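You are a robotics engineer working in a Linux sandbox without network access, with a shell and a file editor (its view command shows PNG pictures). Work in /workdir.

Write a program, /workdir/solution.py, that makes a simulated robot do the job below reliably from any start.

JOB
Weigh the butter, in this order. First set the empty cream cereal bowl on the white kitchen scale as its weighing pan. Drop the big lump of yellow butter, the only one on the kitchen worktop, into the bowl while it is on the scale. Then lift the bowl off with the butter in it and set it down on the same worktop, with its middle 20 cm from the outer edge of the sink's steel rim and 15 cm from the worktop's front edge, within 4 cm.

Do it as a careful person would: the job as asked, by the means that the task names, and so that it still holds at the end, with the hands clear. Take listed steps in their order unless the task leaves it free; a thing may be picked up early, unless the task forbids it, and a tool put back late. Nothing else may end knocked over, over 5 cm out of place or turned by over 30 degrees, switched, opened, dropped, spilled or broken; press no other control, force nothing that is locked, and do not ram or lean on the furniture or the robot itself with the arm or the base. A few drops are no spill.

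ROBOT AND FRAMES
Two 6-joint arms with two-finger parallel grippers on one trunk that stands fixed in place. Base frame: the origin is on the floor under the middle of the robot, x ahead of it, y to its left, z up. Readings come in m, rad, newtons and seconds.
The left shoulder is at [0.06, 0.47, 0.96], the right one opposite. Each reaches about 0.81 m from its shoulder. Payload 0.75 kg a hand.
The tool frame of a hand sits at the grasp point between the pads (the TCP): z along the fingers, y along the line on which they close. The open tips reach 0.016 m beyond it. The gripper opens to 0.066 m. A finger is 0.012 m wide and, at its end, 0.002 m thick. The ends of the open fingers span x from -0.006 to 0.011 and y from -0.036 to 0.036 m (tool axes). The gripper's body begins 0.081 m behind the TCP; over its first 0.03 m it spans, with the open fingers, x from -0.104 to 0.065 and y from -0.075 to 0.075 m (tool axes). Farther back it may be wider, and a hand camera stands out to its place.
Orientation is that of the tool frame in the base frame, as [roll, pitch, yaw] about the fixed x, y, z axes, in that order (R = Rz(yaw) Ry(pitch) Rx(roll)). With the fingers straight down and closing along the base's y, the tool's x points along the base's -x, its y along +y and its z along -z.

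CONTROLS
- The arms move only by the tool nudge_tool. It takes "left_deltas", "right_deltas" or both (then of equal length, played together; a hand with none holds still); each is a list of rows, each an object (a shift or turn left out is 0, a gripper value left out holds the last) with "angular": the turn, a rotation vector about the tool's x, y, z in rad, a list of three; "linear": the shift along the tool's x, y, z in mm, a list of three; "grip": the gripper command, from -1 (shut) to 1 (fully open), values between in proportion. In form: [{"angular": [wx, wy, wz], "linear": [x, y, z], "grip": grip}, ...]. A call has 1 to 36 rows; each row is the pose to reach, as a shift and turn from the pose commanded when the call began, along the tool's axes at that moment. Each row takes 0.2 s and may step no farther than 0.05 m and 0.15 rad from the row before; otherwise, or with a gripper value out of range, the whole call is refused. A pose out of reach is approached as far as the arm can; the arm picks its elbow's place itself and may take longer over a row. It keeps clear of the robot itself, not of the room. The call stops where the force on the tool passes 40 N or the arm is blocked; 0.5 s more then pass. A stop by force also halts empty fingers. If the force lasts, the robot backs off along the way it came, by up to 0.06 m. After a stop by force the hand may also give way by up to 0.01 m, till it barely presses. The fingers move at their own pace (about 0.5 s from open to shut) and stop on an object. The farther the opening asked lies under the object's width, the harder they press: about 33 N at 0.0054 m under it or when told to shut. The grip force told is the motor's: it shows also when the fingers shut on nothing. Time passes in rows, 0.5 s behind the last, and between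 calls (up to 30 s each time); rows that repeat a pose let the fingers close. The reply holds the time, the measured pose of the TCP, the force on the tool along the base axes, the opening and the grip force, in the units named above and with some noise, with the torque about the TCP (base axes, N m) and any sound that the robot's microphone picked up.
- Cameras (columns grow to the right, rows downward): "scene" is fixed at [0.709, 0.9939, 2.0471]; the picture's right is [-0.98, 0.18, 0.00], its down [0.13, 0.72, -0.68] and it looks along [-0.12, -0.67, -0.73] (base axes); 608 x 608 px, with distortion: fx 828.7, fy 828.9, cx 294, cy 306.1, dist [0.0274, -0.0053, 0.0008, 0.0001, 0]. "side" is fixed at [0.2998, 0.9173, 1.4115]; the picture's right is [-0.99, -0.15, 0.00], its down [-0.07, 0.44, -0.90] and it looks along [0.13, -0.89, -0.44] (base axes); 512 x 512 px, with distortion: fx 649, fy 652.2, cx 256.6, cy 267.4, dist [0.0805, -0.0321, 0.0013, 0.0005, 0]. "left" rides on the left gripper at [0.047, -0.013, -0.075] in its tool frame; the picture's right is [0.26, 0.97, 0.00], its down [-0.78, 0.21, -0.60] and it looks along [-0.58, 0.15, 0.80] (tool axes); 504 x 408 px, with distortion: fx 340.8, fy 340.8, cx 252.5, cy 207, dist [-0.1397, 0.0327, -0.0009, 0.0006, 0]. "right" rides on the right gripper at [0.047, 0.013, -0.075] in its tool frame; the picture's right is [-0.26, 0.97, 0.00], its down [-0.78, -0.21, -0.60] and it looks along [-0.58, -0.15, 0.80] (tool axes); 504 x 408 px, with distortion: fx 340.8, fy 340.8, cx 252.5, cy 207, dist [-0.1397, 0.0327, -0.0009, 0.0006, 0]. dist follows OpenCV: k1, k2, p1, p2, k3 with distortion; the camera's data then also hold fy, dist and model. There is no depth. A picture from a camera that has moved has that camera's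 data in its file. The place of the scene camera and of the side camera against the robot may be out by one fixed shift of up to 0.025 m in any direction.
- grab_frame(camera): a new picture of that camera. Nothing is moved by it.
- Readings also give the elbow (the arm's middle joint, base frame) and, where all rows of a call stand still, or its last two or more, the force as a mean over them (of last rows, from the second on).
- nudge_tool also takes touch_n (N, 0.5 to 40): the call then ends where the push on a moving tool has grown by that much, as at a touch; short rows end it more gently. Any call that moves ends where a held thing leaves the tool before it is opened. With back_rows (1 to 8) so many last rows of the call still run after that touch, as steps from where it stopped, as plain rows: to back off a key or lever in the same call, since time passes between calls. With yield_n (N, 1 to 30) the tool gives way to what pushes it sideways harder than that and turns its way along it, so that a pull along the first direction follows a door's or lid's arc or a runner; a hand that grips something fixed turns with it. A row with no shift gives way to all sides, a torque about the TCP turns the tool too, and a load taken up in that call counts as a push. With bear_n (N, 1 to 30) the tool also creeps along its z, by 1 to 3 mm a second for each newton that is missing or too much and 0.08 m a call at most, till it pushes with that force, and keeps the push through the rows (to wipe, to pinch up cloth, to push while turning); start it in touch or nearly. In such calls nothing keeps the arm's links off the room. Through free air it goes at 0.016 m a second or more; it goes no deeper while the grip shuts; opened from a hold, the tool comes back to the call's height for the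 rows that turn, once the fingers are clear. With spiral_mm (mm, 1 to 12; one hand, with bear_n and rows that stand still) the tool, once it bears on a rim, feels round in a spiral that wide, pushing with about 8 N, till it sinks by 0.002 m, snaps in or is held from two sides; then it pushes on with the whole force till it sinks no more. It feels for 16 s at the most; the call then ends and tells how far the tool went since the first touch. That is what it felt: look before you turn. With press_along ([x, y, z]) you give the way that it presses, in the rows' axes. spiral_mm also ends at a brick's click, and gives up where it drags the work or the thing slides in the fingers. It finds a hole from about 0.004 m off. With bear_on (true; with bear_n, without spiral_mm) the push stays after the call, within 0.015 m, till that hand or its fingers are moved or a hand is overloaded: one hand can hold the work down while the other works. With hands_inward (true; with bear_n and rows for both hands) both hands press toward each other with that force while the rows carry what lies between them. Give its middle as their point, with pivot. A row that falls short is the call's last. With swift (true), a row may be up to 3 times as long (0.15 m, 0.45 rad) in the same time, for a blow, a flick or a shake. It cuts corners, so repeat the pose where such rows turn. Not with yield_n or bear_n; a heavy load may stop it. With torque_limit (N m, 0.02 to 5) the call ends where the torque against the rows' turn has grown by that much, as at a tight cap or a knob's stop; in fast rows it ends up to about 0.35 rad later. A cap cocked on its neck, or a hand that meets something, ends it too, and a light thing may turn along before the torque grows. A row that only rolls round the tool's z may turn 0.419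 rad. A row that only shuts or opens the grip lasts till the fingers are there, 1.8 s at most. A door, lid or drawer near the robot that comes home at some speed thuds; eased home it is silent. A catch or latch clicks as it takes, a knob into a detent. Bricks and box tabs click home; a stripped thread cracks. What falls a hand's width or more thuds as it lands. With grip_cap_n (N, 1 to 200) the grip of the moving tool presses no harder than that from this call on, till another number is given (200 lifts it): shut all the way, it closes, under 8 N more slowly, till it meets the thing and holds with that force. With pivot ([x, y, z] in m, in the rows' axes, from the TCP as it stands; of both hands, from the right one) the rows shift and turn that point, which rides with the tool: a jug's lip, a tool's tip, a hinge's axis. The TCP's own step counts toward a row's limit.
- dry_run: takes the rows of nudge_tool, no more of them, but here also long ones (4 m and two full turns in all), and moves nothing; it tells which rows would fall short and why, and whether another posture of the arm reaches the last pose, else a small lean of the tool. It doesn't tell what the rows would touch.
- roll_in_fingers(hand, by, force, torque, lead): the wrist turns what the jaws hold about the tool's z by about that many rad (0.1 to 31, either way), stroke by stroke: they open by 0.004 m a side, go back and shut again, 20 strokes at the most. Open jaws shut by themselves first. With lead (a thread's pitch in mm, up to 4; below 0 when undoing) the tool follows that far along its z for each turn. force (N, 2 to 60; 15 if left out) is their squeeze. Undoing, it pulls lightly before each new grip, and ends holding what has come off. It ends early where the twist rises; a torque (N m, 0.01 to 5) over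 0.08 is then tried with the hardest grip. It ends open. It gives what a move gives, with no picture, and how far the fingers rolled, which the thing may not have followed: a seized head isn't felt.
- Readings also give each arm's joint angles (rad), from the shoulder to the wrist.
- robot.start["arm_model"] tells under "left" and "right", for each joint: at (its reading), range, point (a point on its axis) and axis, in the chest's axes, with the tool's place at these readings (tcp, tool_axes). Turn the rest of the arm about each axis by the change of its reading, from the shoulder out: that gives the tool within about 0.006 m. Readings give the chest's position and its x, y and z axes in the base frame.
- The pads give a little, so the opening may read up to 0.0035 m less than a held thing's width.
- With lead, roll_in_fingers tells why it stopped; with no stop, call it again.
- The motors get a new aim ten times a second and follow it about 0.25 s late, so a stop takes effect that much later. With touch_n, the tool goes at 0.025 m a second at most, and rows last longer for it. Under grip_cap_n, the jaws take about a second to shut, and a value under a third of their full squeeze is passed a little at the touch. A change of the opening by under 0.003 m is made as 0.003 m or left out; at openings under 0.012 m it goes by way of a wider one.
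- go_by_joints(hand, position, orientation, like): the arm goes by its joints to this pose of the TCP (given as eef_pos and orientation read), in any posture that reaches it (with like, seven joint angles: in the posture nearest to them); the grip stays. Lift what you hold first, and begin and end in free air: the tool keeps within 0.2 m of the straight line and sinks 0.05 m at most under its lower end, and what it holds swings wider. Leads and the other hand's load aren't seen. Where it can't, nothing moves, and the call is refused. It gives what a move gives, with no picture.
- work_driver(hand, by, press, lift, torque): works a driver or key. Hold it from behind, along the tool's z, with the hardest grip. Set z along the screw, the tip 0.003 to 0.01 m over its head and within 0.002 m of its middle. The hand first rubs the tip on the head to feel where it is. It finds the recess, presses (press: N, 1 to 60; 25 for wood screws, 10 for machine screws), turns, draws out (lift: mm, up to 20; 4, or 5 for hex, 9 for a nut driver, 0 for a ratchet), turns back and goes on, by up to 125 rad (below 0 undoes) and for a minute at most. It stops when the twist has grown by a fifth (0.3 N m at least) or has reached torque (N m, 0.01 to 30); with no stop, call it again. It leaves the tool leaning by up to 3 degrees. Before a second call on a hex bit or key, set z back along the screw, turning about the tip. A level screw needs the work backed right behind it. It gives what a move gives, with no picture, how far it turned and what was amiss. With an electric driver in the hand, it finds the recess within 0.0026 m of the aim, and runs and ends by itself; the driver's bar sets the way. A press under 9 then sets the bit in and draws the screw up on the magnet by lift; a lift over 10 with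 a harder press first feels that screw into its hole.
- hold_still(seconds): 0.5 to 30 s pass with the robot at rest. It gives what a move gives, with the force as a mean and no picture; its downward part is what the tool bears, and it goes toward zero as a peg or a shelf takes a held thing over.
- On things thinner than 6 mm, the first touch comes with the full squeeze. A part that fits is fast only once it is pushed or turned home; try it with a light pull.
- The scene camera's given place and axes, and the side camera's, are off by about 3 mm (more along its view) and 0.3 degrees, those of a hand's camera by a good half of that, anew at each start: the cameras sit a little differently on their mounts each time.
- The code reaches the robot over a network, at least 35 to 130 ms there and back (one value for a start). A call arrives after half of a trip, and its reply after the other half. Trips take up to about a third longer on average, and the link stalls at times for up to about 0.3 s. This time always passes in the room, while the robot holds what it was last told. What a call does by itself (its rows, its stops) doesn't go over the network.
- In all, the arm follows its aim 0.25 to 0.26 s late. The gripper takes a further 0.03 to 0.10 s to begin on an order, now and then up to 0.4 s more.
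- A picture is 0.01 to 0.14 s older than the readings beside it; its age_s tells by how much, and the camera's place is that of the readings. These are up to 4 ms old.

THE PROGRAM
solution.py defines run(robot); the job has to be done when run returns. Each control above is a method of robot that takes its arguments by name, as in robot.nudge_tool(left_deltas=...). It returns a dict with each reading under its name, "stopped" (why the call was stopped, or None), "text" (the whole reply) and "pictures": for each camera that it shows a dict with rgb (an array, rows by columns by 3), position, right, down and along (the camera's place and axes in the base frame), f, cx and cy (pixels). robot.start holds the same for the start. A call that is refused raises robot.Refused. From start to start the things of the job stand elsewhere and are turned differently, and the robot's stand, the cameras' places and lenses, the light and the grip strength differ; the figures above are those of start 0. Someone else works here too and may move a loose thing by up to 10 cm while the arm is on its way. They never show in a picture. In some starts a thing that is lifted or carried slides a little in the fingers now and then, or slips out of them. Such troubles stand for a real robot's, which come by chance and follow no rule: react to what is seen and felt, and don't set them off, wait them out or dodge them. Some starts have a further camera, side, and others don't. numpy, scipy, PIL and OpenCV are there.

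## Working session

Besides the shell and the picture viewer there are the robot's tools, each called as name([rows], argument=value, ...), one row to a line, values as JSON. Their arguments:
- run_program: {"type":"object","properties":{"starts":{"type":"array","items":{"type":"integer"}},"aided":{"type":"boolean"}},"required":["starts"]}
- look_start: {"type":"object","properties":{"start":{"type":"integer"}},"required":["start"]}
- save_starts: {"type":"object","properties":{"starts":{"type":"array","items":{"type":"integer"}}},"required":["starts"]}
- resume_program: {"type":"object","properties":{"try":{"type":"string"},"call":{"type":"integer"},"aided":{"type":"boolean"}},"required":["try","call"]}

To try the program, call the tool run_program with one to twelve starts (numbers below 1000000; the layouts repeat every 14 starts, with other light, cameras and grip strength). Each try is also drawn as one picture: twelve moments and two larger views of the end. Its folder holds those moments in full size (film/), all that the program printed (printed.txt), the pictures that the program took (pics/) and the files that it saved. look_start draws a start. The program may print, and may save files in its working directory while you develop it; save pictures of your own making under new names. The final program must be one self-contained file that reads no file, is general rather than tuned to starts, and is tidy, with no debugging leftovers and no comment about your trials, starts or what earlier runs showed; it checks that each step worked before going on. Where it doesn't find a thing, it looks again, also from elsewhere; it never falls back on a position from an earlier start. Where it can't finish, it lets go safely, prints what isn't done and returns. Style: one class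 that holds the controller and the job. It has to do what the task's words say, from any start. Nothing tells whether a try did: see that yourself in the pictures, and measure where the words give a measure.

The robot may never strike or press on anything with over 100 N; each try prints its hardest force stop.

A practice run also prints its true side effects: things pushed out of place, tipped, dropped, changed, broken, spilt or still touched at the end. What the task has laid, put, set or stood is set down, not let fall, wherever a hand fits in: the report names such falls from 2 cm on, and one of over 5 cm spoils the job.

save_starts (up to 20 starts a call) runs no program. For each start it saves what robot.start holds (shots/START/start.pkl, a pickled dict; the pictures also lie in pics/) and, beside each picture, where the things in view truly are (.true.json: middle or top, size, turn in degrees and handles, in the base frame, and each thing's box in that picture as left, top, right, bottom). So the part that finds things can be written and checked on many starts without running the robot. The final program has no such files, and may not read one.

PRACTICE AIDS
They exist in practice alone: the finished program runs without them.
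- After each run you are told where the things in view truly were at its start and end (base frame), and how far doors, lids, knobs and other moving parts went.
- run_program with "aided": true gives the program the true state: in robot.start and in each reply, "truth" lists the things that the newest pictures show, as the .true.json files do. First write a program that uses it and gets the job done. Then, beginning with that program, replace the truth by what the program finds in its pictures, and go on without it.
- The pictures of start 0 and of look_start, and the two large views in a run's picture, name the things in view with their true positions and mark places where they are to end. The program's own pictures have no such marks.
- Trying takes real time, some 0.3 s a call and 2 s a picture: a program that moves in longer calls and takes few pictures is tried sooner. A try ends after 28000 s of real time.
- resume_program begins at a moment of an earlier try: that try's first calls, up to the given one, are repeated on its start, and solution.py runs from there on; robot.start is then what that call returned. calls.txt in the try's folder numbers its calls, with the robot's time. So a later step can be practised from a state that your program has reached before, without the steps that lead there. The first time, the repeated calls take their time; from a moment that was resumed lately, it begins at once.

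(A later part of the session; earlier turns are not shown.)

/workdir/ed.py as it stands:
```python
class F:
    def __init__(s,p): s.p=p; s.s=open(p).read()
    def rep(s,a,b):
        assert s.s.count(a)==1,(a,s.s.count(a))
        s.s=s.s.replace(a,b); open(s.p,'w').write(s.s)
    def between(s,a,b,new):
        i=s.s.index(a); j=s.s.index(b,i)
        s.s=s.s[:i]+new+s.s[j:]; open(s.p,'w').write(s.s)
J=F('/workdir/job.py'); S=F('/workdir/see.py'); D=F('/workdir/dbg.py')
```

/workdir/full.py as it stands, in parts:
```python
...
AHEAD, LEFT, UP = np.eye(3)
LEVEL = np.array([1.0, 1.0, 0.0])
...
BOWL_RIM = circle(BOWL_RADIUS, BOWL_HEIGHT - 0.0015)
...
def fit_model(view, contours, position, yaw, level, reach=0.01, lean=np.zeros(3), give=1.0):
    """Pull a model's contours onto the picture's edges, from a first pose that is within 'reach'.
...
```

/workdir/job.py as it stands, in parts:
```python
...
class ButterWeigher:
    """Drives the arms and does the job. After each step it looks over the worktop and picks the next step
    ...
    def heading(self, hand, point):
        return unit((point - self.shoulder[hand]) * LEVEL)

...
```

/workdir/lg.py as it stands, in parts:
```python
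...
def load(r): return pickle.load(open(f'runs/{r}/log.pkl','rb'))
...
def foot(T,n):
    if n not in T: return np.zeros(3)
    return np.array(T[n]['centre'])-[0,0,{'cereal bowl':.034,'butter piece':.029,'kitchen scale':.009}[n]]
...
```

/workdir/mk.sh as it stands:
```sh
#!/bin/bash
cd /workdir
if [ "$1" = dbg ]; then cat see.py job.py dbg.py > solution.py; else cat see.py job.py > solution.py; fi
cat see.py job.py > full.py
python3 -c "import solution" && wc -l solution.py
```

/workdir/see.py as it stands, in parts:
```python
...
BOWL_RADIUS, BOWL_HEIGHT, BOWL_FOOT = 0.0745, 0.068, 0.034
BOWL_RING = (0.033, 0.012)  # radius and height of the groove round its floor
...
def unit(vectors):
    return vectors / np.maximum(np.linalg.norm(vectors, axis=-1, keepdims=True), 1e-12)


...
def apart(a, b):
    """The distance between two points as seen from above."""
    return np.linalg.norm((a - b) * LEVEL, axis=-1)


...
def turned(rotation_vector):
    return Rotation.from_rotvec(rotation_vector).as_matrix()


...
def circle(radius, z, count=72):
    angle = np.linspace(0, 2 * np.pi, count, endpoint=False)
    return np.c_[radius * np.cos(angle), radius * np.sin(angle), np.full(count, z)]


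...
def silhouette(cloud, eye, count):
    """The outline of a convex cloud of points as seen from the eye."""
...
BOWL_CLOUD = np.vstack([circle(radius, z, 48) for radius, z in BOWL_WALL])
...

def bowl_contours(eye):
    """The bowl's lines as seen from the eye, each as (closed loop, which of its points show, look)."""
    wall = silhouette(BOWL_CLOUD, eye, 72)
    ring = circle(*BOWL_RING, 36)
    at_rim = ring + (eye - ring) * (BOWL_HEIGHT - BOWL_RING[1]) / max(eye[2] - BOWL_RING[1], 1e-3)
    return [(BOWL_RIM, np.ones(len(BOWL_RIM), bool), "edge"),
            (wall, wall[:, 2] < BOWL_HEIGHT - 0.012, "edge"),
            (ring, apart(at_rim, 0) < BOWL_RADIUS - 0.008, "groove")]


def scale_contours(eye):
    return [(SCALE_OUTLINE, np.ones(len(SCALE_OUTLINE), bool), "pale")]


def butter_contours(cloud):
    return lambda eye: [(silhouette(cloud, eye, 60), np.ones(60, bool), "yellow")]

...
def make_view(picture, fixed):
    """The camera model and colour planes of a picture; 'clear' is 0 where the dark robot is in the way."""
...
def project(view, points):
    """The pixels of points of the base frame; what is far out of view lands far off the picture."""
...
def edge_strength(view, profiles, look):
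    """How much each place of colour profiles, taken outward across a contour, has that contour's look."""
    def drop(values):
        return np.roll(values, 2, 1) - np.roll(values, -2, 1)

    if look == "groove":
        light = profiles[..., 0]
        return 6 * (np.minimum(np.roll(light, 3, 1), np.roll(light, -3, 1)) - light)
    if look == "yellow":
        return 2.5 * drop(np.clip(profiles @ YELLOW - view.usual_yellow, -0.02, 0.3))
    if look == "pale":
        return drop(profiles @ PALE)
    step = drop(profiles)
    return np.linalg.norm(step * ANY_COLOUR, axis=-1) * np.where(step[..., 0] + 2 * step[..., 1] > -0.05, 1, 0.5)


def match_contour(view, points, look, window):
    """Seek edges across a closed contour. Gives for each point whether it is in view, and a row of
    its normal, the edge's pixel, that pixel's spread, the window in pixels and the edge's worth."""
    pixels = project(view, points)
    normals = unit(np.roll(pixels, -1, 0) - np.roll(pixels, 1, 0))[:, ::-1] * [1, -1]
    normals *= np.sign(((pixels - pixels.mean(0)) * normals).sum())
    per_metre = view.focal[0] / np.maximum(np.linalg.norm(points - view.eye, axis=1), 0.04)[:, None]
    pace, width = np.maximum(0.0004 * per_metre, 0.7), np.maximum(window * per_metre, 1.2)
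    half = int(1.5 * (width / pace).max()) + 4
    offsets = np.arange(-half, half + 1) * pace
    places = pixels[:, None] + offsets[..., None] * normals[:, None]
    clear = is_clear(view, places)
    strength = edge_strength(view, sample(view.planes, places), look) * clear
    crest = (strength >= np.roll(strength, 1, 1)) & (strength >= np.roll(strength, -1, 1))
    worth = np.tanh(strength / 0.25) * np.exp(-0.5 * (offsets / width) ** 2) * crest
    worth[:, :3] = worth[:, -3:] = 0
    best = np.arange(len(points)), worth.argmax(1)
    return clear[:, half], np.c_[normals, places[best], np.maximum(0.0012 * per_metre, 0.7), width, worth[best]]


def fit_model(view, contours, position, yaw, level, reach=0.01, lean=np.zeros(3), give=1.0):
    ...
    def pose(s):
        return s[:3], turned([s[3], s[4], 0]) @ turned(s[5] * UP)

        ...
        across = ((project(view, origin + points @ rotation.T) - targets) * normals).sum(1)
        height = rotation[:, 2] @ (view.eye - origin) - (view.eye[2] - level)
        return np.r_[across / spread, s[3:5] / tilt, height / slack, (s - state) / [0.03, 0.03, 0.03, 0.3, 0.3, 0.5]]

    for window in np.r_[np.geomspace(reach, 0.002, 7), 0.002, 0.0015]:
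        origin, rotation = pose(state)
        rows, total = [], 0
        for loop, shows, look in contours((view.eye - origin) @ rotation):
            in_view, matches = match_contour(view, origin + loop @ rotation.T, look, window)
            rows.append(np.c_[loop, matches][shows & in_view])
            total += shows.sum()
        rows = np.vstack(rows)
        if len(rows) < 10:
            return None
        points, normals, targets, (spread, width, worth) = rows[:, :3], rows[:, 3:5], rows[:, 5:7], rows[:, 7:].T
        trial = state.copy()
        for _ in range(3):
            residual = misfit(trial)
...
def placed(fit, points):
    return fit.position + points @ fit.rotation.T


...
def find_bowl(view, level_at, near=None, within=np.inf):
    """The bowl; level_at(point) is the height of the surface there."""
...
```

View /workdir/v/pv.png

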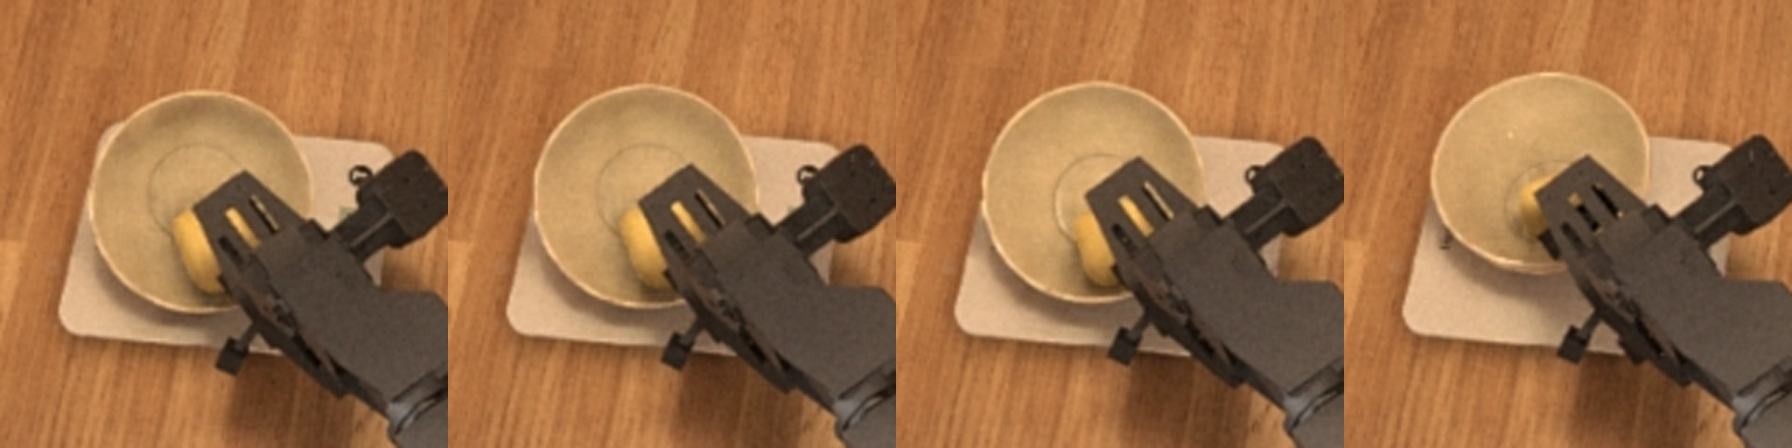

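```bash
cd /workdir && cat > t11.py <<'E'
import lg, numpy as np, full, types, glob, os, sys
from scipy.spatial.transform import Rotation as Rot
for d in sorted(sum([glob.glob(f'runs/{a}_*') for a in sys.argv[1:]],[])):
    r=os.path.basename(d); L=lg.load(r); job=full.ButterWeigher(types.SimpleNamespace(start=L['start'])); log=L['log']
    for i,e in enumerate(log):
        if e['kind']=='nudge_tool' and e['tags'][-2:]==['move_bowl','take']:
            fits=[x['fit'] for x in log[i-14:i] if x['kind']=='find_bowl' and x['fit']][-3:]
            f=fits[-1]; job.state.update(log[i-1]['reply']); p,F=job.pose('left'); h=job.heading('left',f['position']); ax=np.cross(full.UP,h)
            R=full.turned(f['lean']); q=R.T@(p-f['position']); z=R.T@F[:,2]; hh=-full.unit(q*full.LEVEL)
            q0=p-f['position']
            b0=lg.foot(log[i-1]['truth'],'cereal bowl'); b1=lg.foot(e['truth'],'cereal bowl')
            print(r,i,'lean fwd/side',' '.join(f"{np.degrees(x['lean']@ax):.1f}/{np.degrees(x['lean']@h):.1f}" for x in fits),f"| level r{full.apart(q0,0)*1000:.0f} h{q0[2]*1000:.0f} | fit r{full.apart(q,0)*1000:.0f} h{q[2]*1000:.0f} lean{np.degrees(np.arctan2(z@hh,-z[2])):.0f} | t{e['truth']['cereal bowl']['tilt']} dr{(b1-b0)@h*1000:.0f} dz{(b1-b0)[2]*1000:.0f} op{e['reply']['left_opening']*1000:.1f}")
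E
python3 t11.py 009 010
```

```text
009_start0 46 lean fwd/side 0.8/-1.3 1.2/-1.1 0.9/-0.9 | level r67 h43 | fit r68 h42 lean27 | t1 dr-1 dz1 op8.4
009_start0 206 lean fwd/side 0.3/-1.3 0.2/-1.3 0.3/-0.6 | level r66 h43 | fit r66 h43 lean26 | t1 dr2 dz3 op8.2
009_start10 46 lean fwd/side 0.4/-1.9 0.2/-2.0 -0.1/-2.1 | level r67 h42 | fit r67 h42 lean26 | t3 dr-1 dz1 op9.6
009_start10 165 lean fwd/side -0.2/-2.4 -0.1/-2.4 -0.3/-2.5 | level r66 h41 | fit r66 h42 lean39 | t14 dr1 dz11 op8.6
009_start5 46 lean fwd/side -1.2/0.5 -1.1/0.6 -1.4/0.9 | level r67 h44 | fit r66 h46 lean25 | t2 dr2 dz1 op8.4
009_start5 160 lean fwd/side -1.9/1.1 -1.9/1.1 -1.9/1.3 | level r65 h46 | fit r64 h48 lean41 | t4 dr3 dz2 op13.7
010_start1 47 lean fwd/side 0.8/-0.6 0.9/-0.2 -2.4/-3.0 | level r67 h43 | fit r65 h46 lean24 | t2 dr-2 dz1 op9.5
010_start1 165 lean fwd/side -0.2/-0.6 -0.5/-0.4 -0.3/-0.2 | level r66 h44 | fit r66 h45 lean26 | t2 dr1 dz1 op9.5
010_start12 80 lean fwd/side 2.6/4.2 -0.2/0.8 -0.3/-0.8 | level r67 h44 | fit r67 h44 lean26 | t10 dr-6 dz6 op9.1
010_start12 192 lean fwd/side 2.3/4.1 2.1/4.7 2.2/4.9 | level r68 h43 | fit r69 h41 lean28 | t7 dr-2 dz4 op9.5
010_start13 47 lean fwd/side 1.3/-0.4 3.6/2.4 0.7/-1.1 | level r67 h44 | fit r67 h44 lean28 | t12 dr-9 dz6 op9.0
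010_start13 162 lean fwd/side 3.0/2.6 2.8/3.0 2.8/3.2 | level r65 h44 | fit r67 h41 lean28 | t35 dr-17 dz3 op6.2
010_start13 205 lean fwd/side 2.7/2.9 2.6/2.8 2.6/2.8 | level r67 h42 | fit r69 h39 lean28 | t6 dr-6 dz3 op8.7
010_start3 48 lean fwd/side -1.0/4.2 -1.4/4.3 -3.6/1.2 | level r66 h42 | fit r63 h46 lean22 | t6 dr-2 dz3 op8.7
010_start3 169 lean fwd/side -1.1/4.1 -1.1/4.1 -1.2/4.3 | level r67 h44 | fit r66 h45 lean25 | t4 dr1 dz2 op9.9
010_start4 46 lean fwd/side 0.0/1.5 -0.2/1.5 0.3/1.4 | level r68 h43 | fit r68 h42 lean26 | t5 dr-4 dz3 op9.1
010_start4 160 lean fwd/side -0.4/1.5 -0.5/1.5 -0.2/1.8 | level r67 h41 | fit r67 h42 lean25 | t3 dr-1 dz1 op8.4
010_start6 46 lean fwd/side 2.2/-2.7 2.0/-2.4 -1.4/-5.0 | level r67 h43 | fit r66 h45 lean24 | t2 dr-4 dz1 op8.3
010_start6 159 lean fwd/side 1.5/-2.8 1.4/-2.9 1.3/-2.7 | level r67 h43 | fit r68 h42 lean29 | t6 dr-1 dz3 op8.8
010_start7 46 lean fwd/side 0.4/2.4 0.3/2.7 2.2/2.6 | level r67 h43 | fit r69 h40 lean28 | t4 dr-2 dz2 op8.4
010_start7 163 lean fwd/side -0.1/2.9 -0.1/3.0 -0.1/3.1 | level r66 h45 | fit r66 h45 lean32 | t7 dr0 dz4 op9.0
010_start8 44 lean fwd/side -0.0/-1.4 -0.0/-1.8 -0.1/-1.5 | level r67 h43 | fit r67 h43 lean25 | t1 dr2 dz1 op9.7
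010_start8 159 lean fwd/side -0.9/-1.5 -0.6/-1.3 -0.7/-1.5 | level r68 h43 | fit r67 h44 lean34 | t10 dr1 dz6 op9.5
010_start9 46 lean fwd/side -0.2/1.9 -0.7/2.3 -1.1/2.6 | level r66 h42 | fit r66 h43 lean24 | t3 dr3 dz1 op9.0
010_start9 166 lean fwd/side -0.7/1.7 -0.7/1.6 -0.9/1.9 | level r67 h44 | fit r66 h45 lean26 | t3 dr3 dz3 op9.0
```

```bash
cd /workdir && cat > t12.py <<'E'
import lg, numpy as np, full, types, glob, os, sys, cv2, pickle
def cases(runs):
    out=[]
    for d in sorted(sum([glob.glob(f'runs/{a}_*') for a in runs],[])):
        r=os.path.basename(d); L=lg.load(r); log=L['log']; near=None; k=0
        for i,e in enumerate(log):
            if e['kind']=='survey': near=e['bowl']['position']; scale=e['scale']; k+=1
            if e['kind']=='grab_frame' and e['tags'][-2:]==['move_bowl','approach']:
                out.append(dict(r=r,i=i,k=k,pic=e['pic']['left'],near=near,scale=scale,true=lg.foot(e['truth'],'cereal bowl')))
                f=log[i+1]['fit']
                if f: near=f['position']
    return out
def level(c):
    s=c['scale']
    def level_at(p):
        x,y,_=np.abs((p-s['position'])@s['rotation']); return .91+.018*(x<.11 and y<.085)
    return level_at
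def draw(c,f):
    im=c['pic']['rgb'][...,::-1].copy(); im=cv2.resize(im,None,fx=1.25,fy=1.25,interpolation=cv2.INTER_CUBIC)
    if f:
        for loop,sh,look in full.bowl_contours((f.view.eye-f.position)@f.rotation):
            for u in full.project(f.view,full.placed(f,loop[sh])): cv2.circle(im,tuple(((u+.5)*1.25).astype(int)),1,(255,0,0),-1)
    cv2.putText(im,f"{c['r']} {c['i']}",(5,18),0,.6,(255,255,255),2)
    return im
if __name__=='__main__':
    C=cases(['009','010']); pickle.dump(C,open('bowlcases.pkl','wb'))
    ims=[]
    for c in C:
        if (c['r'],c['k'])in(('010_start12',1),('010_start13',1)):
            f=full.find_bowl(full.make_view(c['pic'],False),level(c),c['near'],.14); ims.append(draw(c,f)); print(c['i'],f and (np.degrees(f.lean).round(1),f.support))
    cv2.imwrite('v/pv.png',np.vstack([np.hstack(ims[:3]),np.hstack(ims[3:6])]))
E
python3 t12.py
```

```text
35 (array([1., 0., 0.]), np.float64(0.7323702493370889))
38 (array([0., 0., 0.]), np.float64(0.6337841322782396))
41 None
35 (array([0., 1., 0.]), np.float64(0.7323987393653216))
38 (array([4., 2., 0.]), np.float64(0.7332498375777263))
41 (array([-1.,  1.,  0.]), np.float64(0.6051174271917781))
```

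View /workdir/v/pv.png

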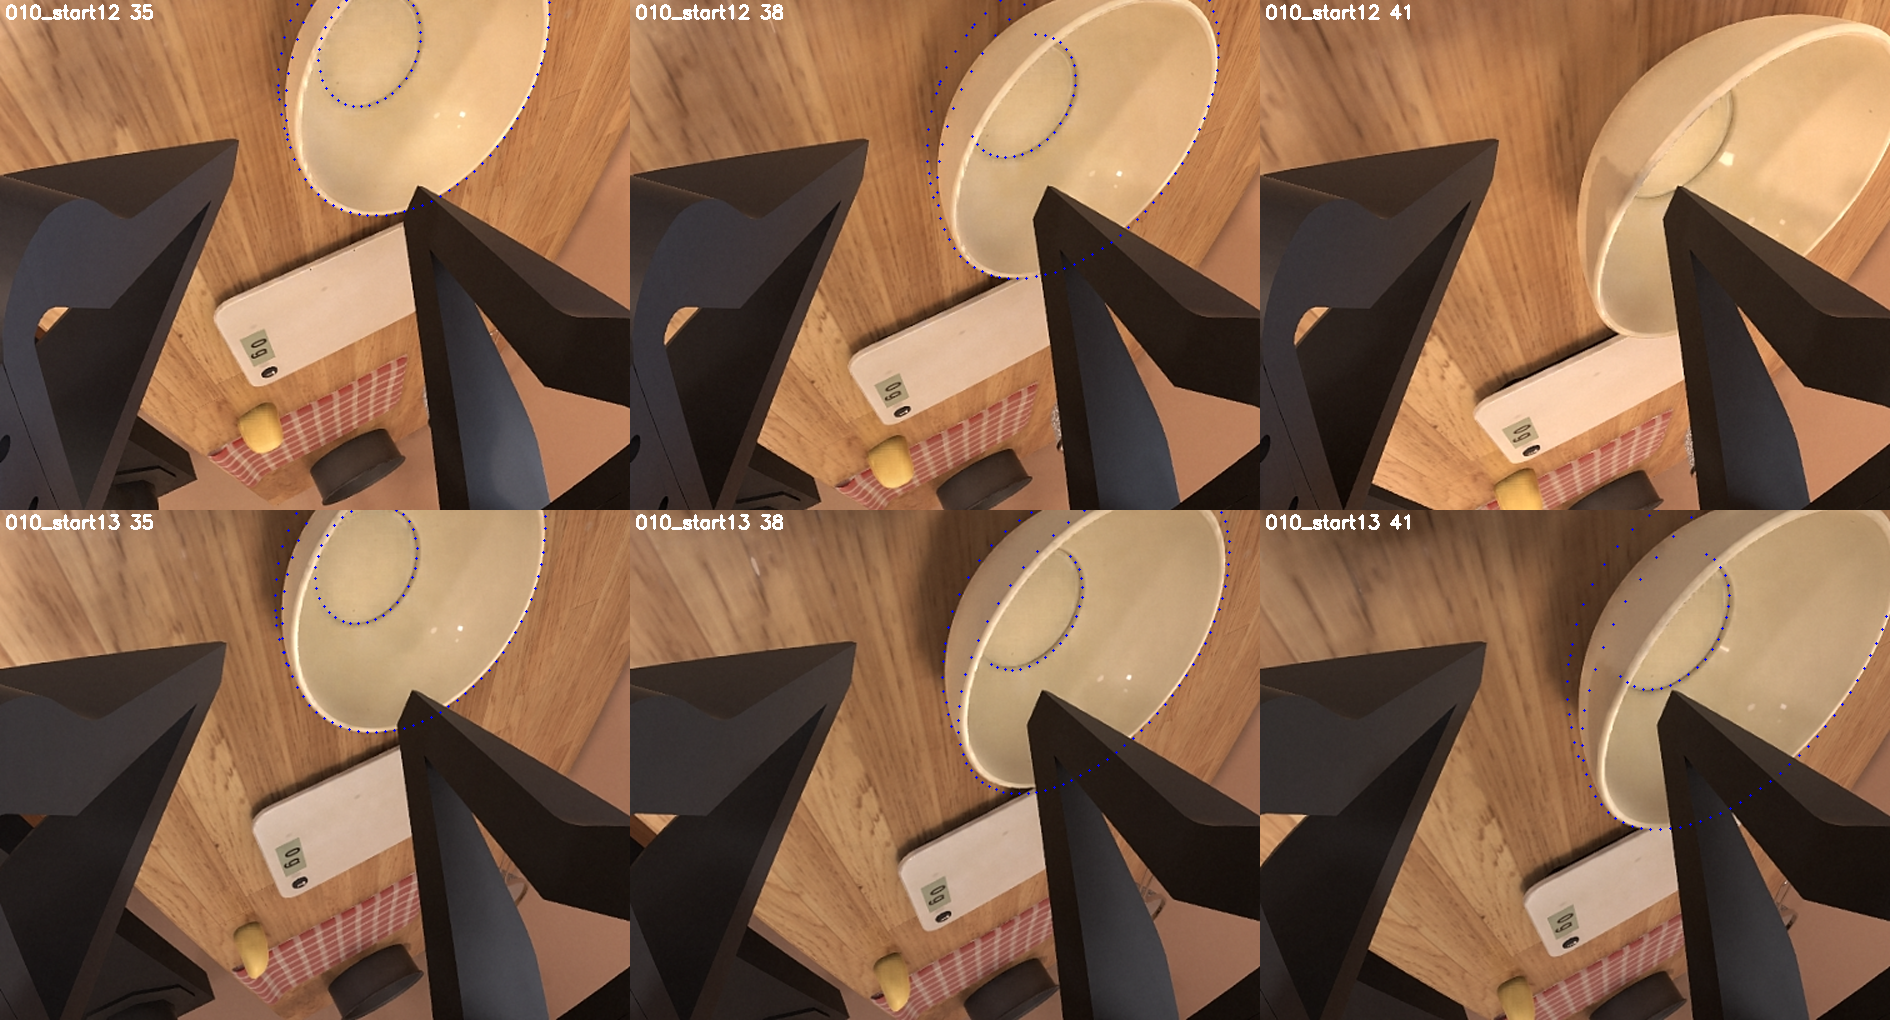

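```bash
cd /workdir && cat > t13.py <<'E'
import lg, numpy as np, full, pickle, itertools, time, sys
from full import *
from t12 import level, draw
from multiprocessing import Pool
C=pickle.load(open('bowlcases.pkl','rb'))
def variant(c):
    v=make_view(c['pic'],False); la=level(c); t=time.time()
    f=find_bowl(v,la,c['near'],.14); t1=time.time()
    base=f.position if f else c['near']
    fits=[f]+[fit_model(v,bowl_contours,base,0,la(base),0.005,lean=0.08*np.array([a,b,0])) for a,b in itertools.product((-1,0,1),repeat=2)]
    g=max([x for x in fits if x],key=lambda x:x.support*x.shown**.3)
    return [x and (x.position,x.lean,x.support) for x in (f,g)],t1-t,time.time()-t1
if __name__=='__main__':
    R=Pool(8).map(variant,C)
    for key,grp in itertools.groupby(zip(C,R),lambda x:(x[0]['r'],x[0]['k'])):
        grp=list(grp)
        print(key[0],key[1],' || '.join(' '.join('None' if not r[0][j] else f"{np.degrees(r[0][j][1][0]):.1f}/{np.degrees(r[0][j][1][1]):.1f}:{r[0][j][2]*100:.0f}" for c,r in grp) for j in (0,1)))
    print(np.mean([r[1:] for r in R],0))
E
python3 t13.py
```

```text
009_start0 1 -0.8/1.3:78 -0.5/1.5:75 -0.4/1.1:77 || -0.8/1.1:81 -0.8/1.3:81 -0.4/1.1:77
009_start0 4 -0.8/1.1:68 -0.9/1.0:67 -0.3/0.6:66 || -0.8/1.1:68 -0.9/1.0:68 -0.3/0.6:66
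009_start10 1 -1.5/1.3:88 -1.6/1.2:85 -1.9/0.9:74 || -1.5/1.3:88 -1.6/1.2:85 -1.7/0.9:81
009_start10 3 -1.6/1.8:74 -1.5/1.9:71 -1.8/1.8:76 || -1.6/1.8:74 -1.6/1.8:72 -1.8/1.9:76
009_start5 1 0.0/-1.3:81 0.1/-1.2:83 0.2/-1.7:79 || -0.1/-1.3:84 0.1/-1.2:83 0.1/-1.5:79
009_start5 3 -0.4/-2.2:72 -0.4/-2.1:73 -0.3/-2.3:72 || -0.4/-2.1:71 -0.4/-2.1:73 -0.3/-2.3:72
010_start1 1 -0.1/1.0:85 0.2/0.9:80 -3.8/-0.7:64 || -0.1/1.0:85 -0.2/0.8:84 0.1/0.0:75
010_start1 3 -0.6/0.3:63 -0.6/-0.1:61 -0.4/-0.0:60 || -0.6/0.3:63 -0.6/0.1:62 -0.4/-0.2:61
010_start12 1 1.3/0.4:73 0.1/0.0:63 None || 1.3/0.4:73 5.1/1.3:71 3.6/-4.5:49
010_start12 2 4.9/0.4:83 0.6/-0.5:65 -0.8/0.1:56 || 5.0/0.4:84 1.5/-1.5:65 2.5/2.1:59
010_start12 4 4.5/-1.4:62 4.8/-2.0:63 4.9/-2.1:62 || 4.5/-1.2:64 4.8/-2.0:64 5.0/-2.2:63
010_start13 1 0.3/1.3:73 3.8/2.0:73 -0.6/1.1:61 || 0.3/1.2:74 3.8/2.0:73 -0.6/1.1:61
010_start13 3 3.9/0.2:67 4.1/-0.3:63 4.2/-0.4:66 || 3.9/0.3:67 3.9/-0.3:71 4.4/-0.4:68
010_start13 4 3.9/-0.3:71 3.8/-0.3:68 3.8/-0.3:60 || 3.9/-0.3:71 4.0/-0.3:69 3.9/-0.4:63
010_start3 1 3.9/-1.9:83 3.9/-2.3:82 0.4/-3.8:70 || 3.9/-1.9:83 4.0/-2.2:83 0.4/-3.8:70
010_start3 3 2.4/-3.5:68 2.4/-3.5:67 2.6/-3.7:68 || 2.4/-3.4:68 2.4/-3.5:68 2.6/-3.6:68
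010_start4 1 1.4/-0.5:79 1.3/-0.8:81 1.5/-0.2:77 || 1.3/-0.4:82 1.3/-0.8:81 1.6/-0.2:78
010_start4 3 0.8/-1.3:62 0.8/-1.4:63 1.2/-1.4:61 || 0.8/-1.3:63 0.8/-1.4:63 1.4/-1.4:62
010_start6 1 -1.1/3.2:79 -1.0/3.0:77 -5.0/1.5:59 || -1.1/3.2:79 -1.1/2.6:78 -0.8/2.4:66
010_start6 3 -1.0/3.1:68 -1.1/3.0:67 -1.0/2.8:64 || -1.0/3.1:68 -1.1/3.0:68 -1.0/2.9:64
010_start7 1 2.3/-0.8:85 2.6/-1.0:84 3.3/0.7:70 || 2.3/-0.8:85 2.6/-1.0:84 1.2/0.5:73
010_start7 3 1.8/-2.3:68 1.9/-2.4:71 1.9/-2.5:72 || 1.6/-2.4:73 2.0/-2.4:72 1.9/-2.5:72
010_start8 1 -1.2/0.8:83 -1.6/1.0:79 -1.3/0.8:78 || -1.2/0.8:83 -1.5/1.0:80 -1.3/0.8:78
010_start8 3 -1.6/0.6:73 -1.4/0.6:72 -1.5/0.6:68 || -1.5/0.6:74 -1.3/0.7:73 -1.4/0.6:69
010_start9 1 1.8/-0.6:85 2.1/-1.2:84 2.3/-1.7:81 || 1.8/-0.6:86 2.1/-1.2:84 2.2/-1.6:81
010_start9 3 0.8/-1.6:73 0.8/-1.6:74 0.9/-1.9:71 || 0.8/-1.6:73 0.8/-1.6:74 0.9/-1.9:71
[1. 1.]
```

```bash
cd /workdir && cat > t14.py <<'E'
import lg, numpy as np, full, pickle, itertools, cv2
from full import *
from t12 import level, draw
C=pickle.load(open('bowlcases.pkl','rb'))
ims=[]
for key,grp in itertools.groupby(C,lambda c:(c['r'],c['k'])):
    c=list(grp)[-1]; im=c['pic']['rgb'][:300,204:504,::-1].copy(); cv2.putText(im,f"{c['r'][4:]} {c['i']}",(5,290),0,.5,(255,255,255),1); ims.append(im)
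ims=ims[:24]
cv2.imwrite('v/pv.png',np.vstack([np.hstack(ims[i:i+6]) for i in range(0,24,6)]))
E
python3 t14.py
```

```text
(no output)
```

View /workdir/v/pv.png

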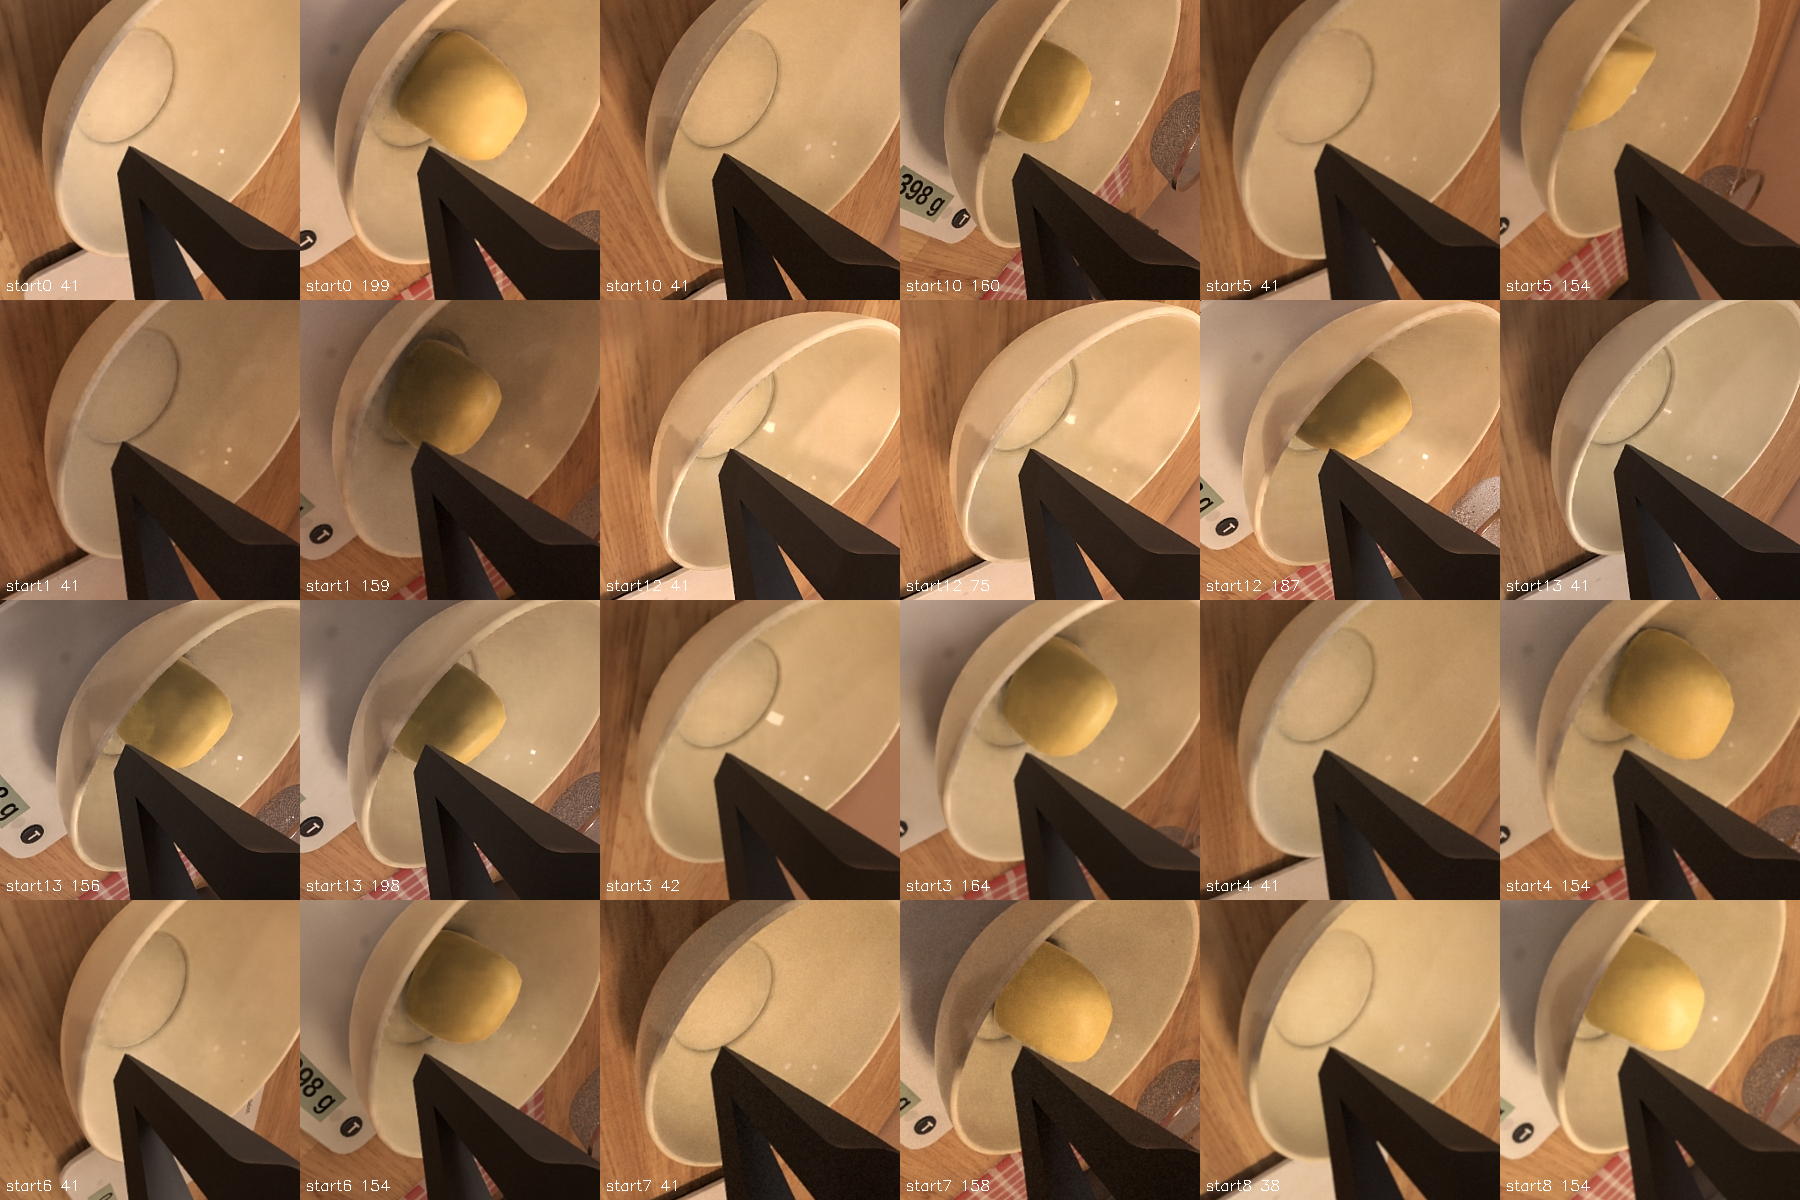

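```bash
cd /workdir && cat > t15.py <<'E'
import lg, numpy as np, full, pickle, itertools, time, sys
from full import *
from t12 import level, draw
from multiprocessing import Pool
C=pickle.load(open('bowlcases.pkl','rb'))
plain=full.edge_strength; plainc=full.bowl_contours
def es(view,profiles,look):
    if look=='ridge':
        light=cv2.blur(profiles[...,0],(3,1)); return 4*(light-np.maximum(np.roll(light,7,1),np.roll(light,-7,1)))
    if look=='lip':
        step=np.roll(profiles,2,1)-np.roll(profiles,-2,1)
        return 1.5*step[...,0]-3*np.abs(step[...,1])
    if look=='hue':
        step=np.roll(profiles,2,1)-np.roll(profiles,-2,1)
        return np.linalg.norm(step*[0.5,3.5,3],axis=-1)
    return plain(view,profiles,look)
full.edge_strength=es
def mk(kind):
    def bc(eye):
        c=plainc(eye)
        near=((eye-BOWL_RIM)*(unit(BOWL_RIM*LEVEL)-0.25*UP)).sum(1)>0
        c[0]=(BOWL_RIM,~near,'hue' if 'h' in kind else 'edge')
        if 'h' in kind: c[1]=(c[1][0],c[1][1],'hue')
        if 'A' in kind: c.append((circle(.0722,.0675),near,'ridge'))
        if 'C' in kind: c.append((BOWL_RIM,near,'lip'))
        return c
    return bc
K=sys.argv[1].split(',')
def variant(c):
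    v=make_view(c['pic'],False); la=level(c); out=[]
    for k in K:
        full.bowl_contours=plainc if k=='0' else mk(k)
        f=find_bowl(v,la,c['near'],.14)
        out.append(f and (f.position,f.lean,f.support))
    return out
if __name__=='__main__':
    bf=full.best_fit
    full.best_fit=lambda fits,s,sh,l: bf(fits,.35,sh,l)
    R=Pool(8).map(variant,C); bad=np.zeros(len(K)); 
    for key,grp in itertools.groupby(zip(C,R),lambda x:(x[0]['r'],x[0]['k'])):
        grp=list(grp); ref=np.median([x[1] for c,r in grp for x in r if x],0)
        dev=np.array([[np.degrees(np.linalg.norm(x[1]-ref)) if x else 9 for x in r] for c,r in grp]); bad+=(dev>1.2).sum(0)
        if dev.max()>1.2: print(key[0],key[1],' || '.join(' '.join('None' if not r[j] else f"{np.degrees(r[j][1][0]):.1f}/{np.degrees(r[j][1][1]):.1f}:{r[j][2]*100:.0f}" for c,r in grp) for j in range(len(K))))
    print(K,bad,[np.percentile([r[j][2] for r in R if r[j]],[0,10,50]).round(2).tolist() for j in range(len(K))])
E
python3 t15.py 0,A,B,C; python3 t15.py Ah,Bh,Ch
```

```text
009_start10 1 -1.5/1.3:88 -1.6/1.2:85 -1.9/0.9:74 || -1.3/0.8:86 -1.4/0.8:84 -0.2/1.6:75 || -1.5/1.2:89 -1.6/1.3:89 -1.7/1.0:87 || -1.4/1.4:87 -1.7/1.3:83 -1.7/1.1:74
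010_start1 1 -0.1/1.0:85 0.2/0.9:80 -3.8/-0.7:64 || -0.6/0.0:85 -0.5/-0.3:85 -0.4/0.3:69 || -0.7/-0.0:84 -0.7/0.2:84 -0.5/-0.1:75 || -0.5/0.2:73 -0.4/0.5:78 -3.7/-0.9:62
010_start12 1 1.3/0.4:73 0.1/0.0:63 3.6/-4.7:49 || 4.5/-0.0:87 5.0/-0.5:85 4.8/-0.4:76 || 4.2/0.2:83 4.8/-0.6:79 4.5/-0.6:74 || 1.5/0.4:71 0.7/-0.8:61 4.7/0.2:63
010_start12 2 4.9/0.4:83 0.6/-0.5:65 -0.8/0.1:56 || 4.6/0.1:82 4.8/-0.5:86 4.7/-0.4:76 || 3.3/0.9:82 4.7/-0.3:81 3.7/-0.9:60 || 1.3/0.4:70 0.9/-0.8:64 1.6/-1.7:52
010_start13 1 0.3/1.3:73 3.8/2.0:73 -0.6/1.1:61 || 3.2/1.7:76 3.7/0.7:85 5.1/2.0:65 || 2.5/1.7:84 3.4/0.6:74 2.7/0.5:67 || 0.3/1.2:73 3.5/1.1:78 0.7/2.5:60
010_start3 1 3.9/-1.9:83 3.9/-2.3:82 0.4/-3.8:70 || 3.9/-2.4:84 3.9/-2.6:83 3.9/-2.2:79 || 3.5/-2.8:82 1.3/-3.5:70 1.4/-3.8:70 || 3.6/-2.1:75 1.4/-4.0:69 0.5/-3.9:68
010_start4 1 1.4/-0.5:79 1.3/-0.8:81 1.5/-0.2:77 || 1.4/-0.5:83 1.6/-0.9:79 1.8/0.6:68 || 0.9/-1.1:82 0.9/-1.0:83 0.9/-1.4:77 || 1.3/-0.6:78 -1.3/-2.3:66 1.6/-0.1:72
010_start6 1 -1.1/3.2:79 -1.0/3.0:77 -5.0/1.5:59 || -1.5/3.3:79 -1.5/2.5:79 -1.6/3.4:75 || -1.3/2.9:79 -1.3/2.1:77 -1.0/2.0:67 || -1.1/2.9:75 -1.2/2.9:78 -4.9/1.4:58
010_start7 1 2.3/-0.8:85 2.6/-1.0:84 3.3/0.7:70 || 2.3/-1.1:85 2.6/-1.3:85 4.0/0.1:71 || 1.8/-0.9:84 1.7/-1.0:78 2.2/1.5:72 || 2.1/-0.5:79 2.2/-0.8:75 3.2/1.2:71
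010_start8 1 -1.2/0.8:83 -1.6/1.0:79 -1.3/0.8:78 || -1.0/0.7:82 -1.3/0.8:79 0.1/1.1:72 || -1.5/0.6:82 -1.6/0.7:82 -1.0/1.0:67 || -1.2/0.8:81 -1.5/1.0:76 -1.2/1.1:72
010_start9 1 1.8/-0.6:85 2.1/-1.2:84 2.3/-1.7:81 || 1.8/-1.4:87 1.9/-1.9:86 1.8/-2.0:83 || 1.5/-1.5:84 1.7/-2.0:83 1.6/-2.0:82 || -1.2/-2.3:67 -0.5/-3.1:67 2.2/-1.7:76
['0', 'A', 'B', 'C'] [12.  8.  5. 15.] [[0.49, 0.61, 0.72], [0.63, 0.67, 0.76], [0.6, 0.64, 0.72], [0.52, 0.6, 0.69]]
009_start10 1 -1.4/0.9:86 -1.6/0.8:85 0.1/1.6:80 || -1.5/1.2:90 -1.6/1.2:90 -1.6/0.7:85 || -1.4/1.4:87 -1.7/1.3:83 -0.9/1.8:69
009_start5 3 -0.9/-2.4:77 -0.8/-2.4:76 -0.7/-2.5:73 || -1.1/-2.3:71 0.3/2.9:70 -0.8/-2.5:71 || -0.5/-2.2:68 -0.4/-1.9:70 -0.4/-2.2:69
010_start1 1 -0.3/0.2:79 -0.4/0.1:87 -0.8/0.6:74 || -0.7/0.7:81 -0.7/0.2:85 0.3/-1.0:66 || -0.1/1.2:77 -2.2/-1.6:68 -3.5/-1.1:66
010_start12 1 4.5/0.3:83 4.9/-0.5:85 4.8/-0.3:75 || 3.8/0.4:83 3.8/0.8:77 4.3/-0.5:76 || 1.3/0.4:72 -0.0/-0.0:63 4.0/-4.6:50
010_start12 2 4.8/0.1:87 4.9/-0.5:86 6.0/-1.6:58 || 3.6/0.9:85 4.6/-0.4:81 5.4/-2.1:63 || 1.5/0.2:72 0.9/-0.9:64 -0.3/0.0:56
010_start13 1 3.8/1.1:86 3.6/0.7:73 3.6/0.9:72 || 2.3/1.5:81 3.4/0.6:86 2.9/0.2:70 || 0.3/1.2:75 -0.1/-0.3:67 0.7/3.0:63
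010_start13 3 3.8/-0.3:71 3.5/-0.6:75 3.4/-0.3:72 || 3.4/-0.2:65 3.6/-0.6:70 3.0/-0.2:67 || 4.0/0.1:66 3.9/-0.4:66 3.4/1.7:54
010_start3 1 3.9/-2.7:83 1.1/-2.7:68 4.2/-1.2:85 || 3.3/-2.7:78 3.6/-2.7:82 2.2/-3.9:73 || 3.6/-2.2:77 4.4/-0.9:79 1.0/-4.3:70
010_start4 1 1.3/-0.8:82 1.2/-1.0:82 2.0/0.7:76 || 0.8/-1.1:82 0.7/-1.1:83 0.9/-1.3:73 || 1.3/-0.6:80 -1.2/-2.3:69 -2.0/-1.9:65
010_start6 1 -1.5/3.5:77 -1.4/2.9:80 -1.2/3.9:77 || -1.1/3.3:77 -0.6/2.8:80 -0.5/3.3:82 || -0.9/3.6:76 -0.8/3.1:77 -0.5/1.8:63
010_start7 1 2.2/-1.1:84 2.5/-1.4:85 2.9/1.0:68 || 1.9/-1.1:85 0.0/-0.9:77 -0.4/0.3:73 || 2.4/-0.5:85 -1.0/-1.9:74 3.1/1.1:73
010_start8 1 -0.9/0.5:83 -1.3/0.8:80 0.1/1.3:77 || -1.5/0.6:83 -1.7/0.7:84 -1.5/0.5:81 || -1.2/0.9:82 -1.6/1.1:78 -0.8/1.2:70
010_start9 1 1.8/-1.2:86 1.9/-1.8:86 2.1/-0.7:88 || 1.3/-1.3:84 1.7/-2.0:83 2.1/-0.7:86 || -1.0/-2.6:68 1.9/-1.9:78 2.3/-0.5:83
['Ah', 'Bh', 'Ch'] [ 7.  7. 21.] [[0.58, 0.67, 0.76], [0.59, 0.63, 0.73], [0.5, 0.58, 0.68]]
```

```bash
cd /workdir && cat > t16.py <<'E'
import lg, numpy as np, full, pickle, itertools, time, sys
from full import *
from t12 import level, draw, cases
from multiprocessing import Pool
C=cases(['005','006','007','009','010'])
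logs={r:lg.load(r)['log'] for r in {c['r'] for c in C}}
for c in C: c['tcp']=np.array([e for e in logs[c['r']][:c['i']] if e['kind']=='nudge_tool'][-1]['reply']['left_eef_pos'])
del logs
plain=full.edge_strength; plainc=full.bowl_contours; P={}
def es(view,profiles,look):
    if look=='ridge':
        light=cv2.blur(profiles[...,0],(3,1)); a,b=np.roll(light,P['k'],1),np.roll(light,-P['k'],1)
        return P['g']*(light-(np.maximum(a,b) if P['m'] else (a+b)/2))
    return plain(view,profiles,look)
full.edge_strength=es
def bc(eye):
    c=plainc(eye)
    near=((eye-BOWL_RIM)*(unit(BOWL_RIM*LEVEL)-0.25*UP)).sum(1)>0
    c[0]=(BOWL_RIM,~near,'edge')
    if P['g']: c.append((circle(P['r'],P['h']),near,'ridge'))
    return c
K=[None,dict(g=0)]+[dict(g=g,k=k,m=m,r=r,h=h) for g,k,m,r,h in ((4,7,1,.0722,.0675),(2,7,1,.0722,.0675),(4,5,1,.0722,.0675),(4,7,1,.073,.067),(4,5,1,.073,.067),(3,5,1,.0735,.067),(3,6,0,.073,.067))]
def variant(c):
    v=make_view(c['pic'],False); la=level(c); out=[]
    for k in K:
        if k: P.update(k)
        full.bowl_contours=bc if k else plainc
        f=find_bowl(v,la,c['near'],.14)
        out.append(f and (c['tcp']+turned(-f.lean)@(f.position-c['tcp']),f.lean,f.support))
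    return out
if __name__=='__main__':
    bf=full.best_fit
    full.best_fit=lambda fits,s,sh,l: bf(fits,.35,sh,l)
    R=Pool(8).map(variant,C); D=[]
    for key,grp in itertools.groupby(zip(C,R),lambda x:(x[0]['r'],x[0]['k'])):
        grp=list(grp)[-3:]
        if len(grp)<3 or any(not x for c,r in grp for x in r) or apart(grp[0][1][2][0],grp[2][1][2][0])>.02 or (key[0]=='007_start10' and key[1]>3): continue
        ref=np.median([x[0] for c,r in grp[:2] for x in r[1:]],0); h=unit((ref-[.06,.47,0])*LEVEL); n=np.cos(.45)*h+np.sin(.45)*UP
        D.append([[(x[0]-ref)@n*1000 for x in r] for c,r in grp])
    D=np.array(D); np.set_printoptions(precision=1)
    for j,k in enumerate(K): print(k,'mean',D[:,:,j].mean(0),'sd',D[:,:,j].std(0),'max',np.abs(D[:,:,j]).max(0),np.percentile([r[j][2] for r in R if r[j]],[2,10,50]).round(2).tolist())
    print(len(D))
E
python3 t16.py
```

```text
None mean [ 0.3 -0.6 -1.8] sd [1.4 2.8 3.8] max [ 5.3 10.4 12.3] [0.54, 0.63, 0.72]
{'g': 0} mean [-0.5 -0.6 -0.6] sd [0.7 1.1 1.9] max [1.9 6.7 7.1] [0.61, 0.66, 0.71]
{'g': 4, 'k': 7, 'm': 1, 'r': 0.0722, 'h': 0.0675} mean [-0.2 -0.2 -0.1] sd [0.9 0.5 0.7] max [2.2 1.4 2.4] [0.63, 0.68, 0.76]
{'g': 2, 'k': 7, 'm': 1, 'r': 0.0722, 'h': 0.0675} mean [-0.3 -0.3 -0.1] sd [0.8 0.4 0.8] max [1.9 1.1 1.9] [0.61, 0.66, 0.75]
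{'g': 4, 'k': 5, 'm': 1, 'r': 0.0722, 'h': 0.0675} mean [-0.6 -0.4 -0.3] sd [0.5 0.4 0.7] max [1.8 1.9 2.5] [0.62, 0.66, 0.75]
{'g': 4, 'k': 7, 'm': 1, 'r': 0.073, 'h': 0.067} mean [ 0.7  0.3 -0.2] sd [0.9 0.7 1.9] max [3.5 1.9 7.5] [0.48, 0.63, 0.74]
{'g': 4, 'k': 5, 'm': 1, 'r': 0.073, 'h': 0.067} mean [ 0.6  0.  -0.2] sd [0.9 0.8 1.3] max [2.7 2.4 4.6] [0.57, 0.64, 0.73]
{'g': 3, 'k': 5, 'm': 1, 'r': 0.0735, 'h': 0.067} mean [ 0.8  0.5 -0.1] sd [0.8 0.7 1.5] max [2.5 2.2 5.2] [0.55, 0.63, 0.72]
{'g': 3, 'k': 6, 'm': 0, 'r': 0.073, 'h': 0.067} mean [-0.  -0.9 -0.7] sd [1.6 3.1 3. ] max [ 6.2 11.  10.7] [0.58, 0.66, 0.72]
38
```

```bash
cd /workdir && cat > e3.py <<'E'
from ed import *
S.between('def bowl_contours','def scale_contours','''def bowl_contours(eye):
    """The bowl's lines as seen from the eye, each as (closed loop, which of its points show, look).

    From close by, the near side of the rim shows as a light ridge between the inner and the outer wall.
    """
    wall = silhouette(BOWL_CLOUD, eye, 72)
    ring = circle(*BOWL_RING, 36)
    at_rim = ring + (eye - ring) * (BOWL_HEIGHT - BOWL_RING[1]) / max(eye[2] - BOWL_RING[1], 1e-3)
    near_side = (((eye - BOWL_RIM) * (unit(BOWL_RIM * LEVEL) - 0.25 * UP)).sum(1) > 0) & (np.linalg.norm(eye) < 0.3)
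    return [(BOWL_RIM, ~near_side, "edge"),
            (BOWL_RIM * [0.97, 0.97, 1.015], near_side, "ridge"),
            (wall, wall[:, 2] < BOWL_HEIGHT - 0.012, "edge"),
            (ring, apart(at_rim, 0) < BOWL_RADIUS - 0.008, "groove")]


''')
S.rep('''    if look == "groove":
        light = profiles[..., 0]
        return''','''    light = profiles[..., 0]
    if look == "ridge":
        return 3 * cv2.blur(light - np.maximum(np.roll(light, 7, 1), np.roll(light, -7, 1)), (3, 1))
    if look == "groove":
        return''')
S.rep('half = int(1.5 * (width / pace).max()) + 4','half = int(1.5 * (width / pace).max()) + 9')
S.rep('worth[:, :3] = worth[:, -3:] = 0','worth[:, :8] = worth[:, -8:] = 0')
S.rep('''            in_view, matches = match_contour(view, origin + loop @ rotation.T, look, window)
''','''            in_view, matches = match_contour(view, origin + loop @ rotation.T, look, window)
''')
E
python3 e3.py && ./mk.sh dbg && sed -e 's/^K=.*/K=[None,None]/' t16.py > t17.py && python3 t17.py
```

```text
943 solution.pymultiprocessing.pool.RemoteTraceback: 
"""
Traceback (most recent call last):
  File "/workdir/t17.py", line 28, in variant
    f=find_bowl(v,la,c['near'],.14)
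  File "/workdir/full.py", line 388, in find_bowl
    fits = [fit_model(view, bowl_contours, guess, 0, level_at(guess), 0.008) for guess in guesses]
            ~~~~~~~~~^^^^^^^^^^^^^^^^^^^^^^^^^^^^^^^^^^^^^^^^^^^^^^^^^^^^^^^
  File "/workdir/full.py", line 332, in fit_model
    in_view, matches = match_contour(view, origin + loop @ rotation.T, look, window)
                       ~~~~~~~~~~~~~^^^^^^^^^^^^^^^^^^^^^^^^^^^^^^^^^^^^^^^^^^^^^^^^
  File "/workdir/full.py", line 301, in match_contour
    strength = edge_strength(view, sample(view.planes, places), look) * clear
               ~~~~~~~~~~~~~^^^^^^^^^^^^^^^^^^^^^^^^^^^^^^^^^^^^^^^^^
  File "/workdir/t17.py", line 12, in es
    light=cv2.blur(profiles[...,0],(3,1)); a,b=np.roll(light,P['k'],1),np.roll(light,-P['k'],1)
                                                             ~^^^^^
KeyError: 'k'
"""

The above exception was the direct cause of the following exception:

Traceback (most recent call last):
  File "/workdir/t17.py", line 34, in <module>
    R=Pool(8).map(variant,C); D=[]
KeyError: 'k'
```

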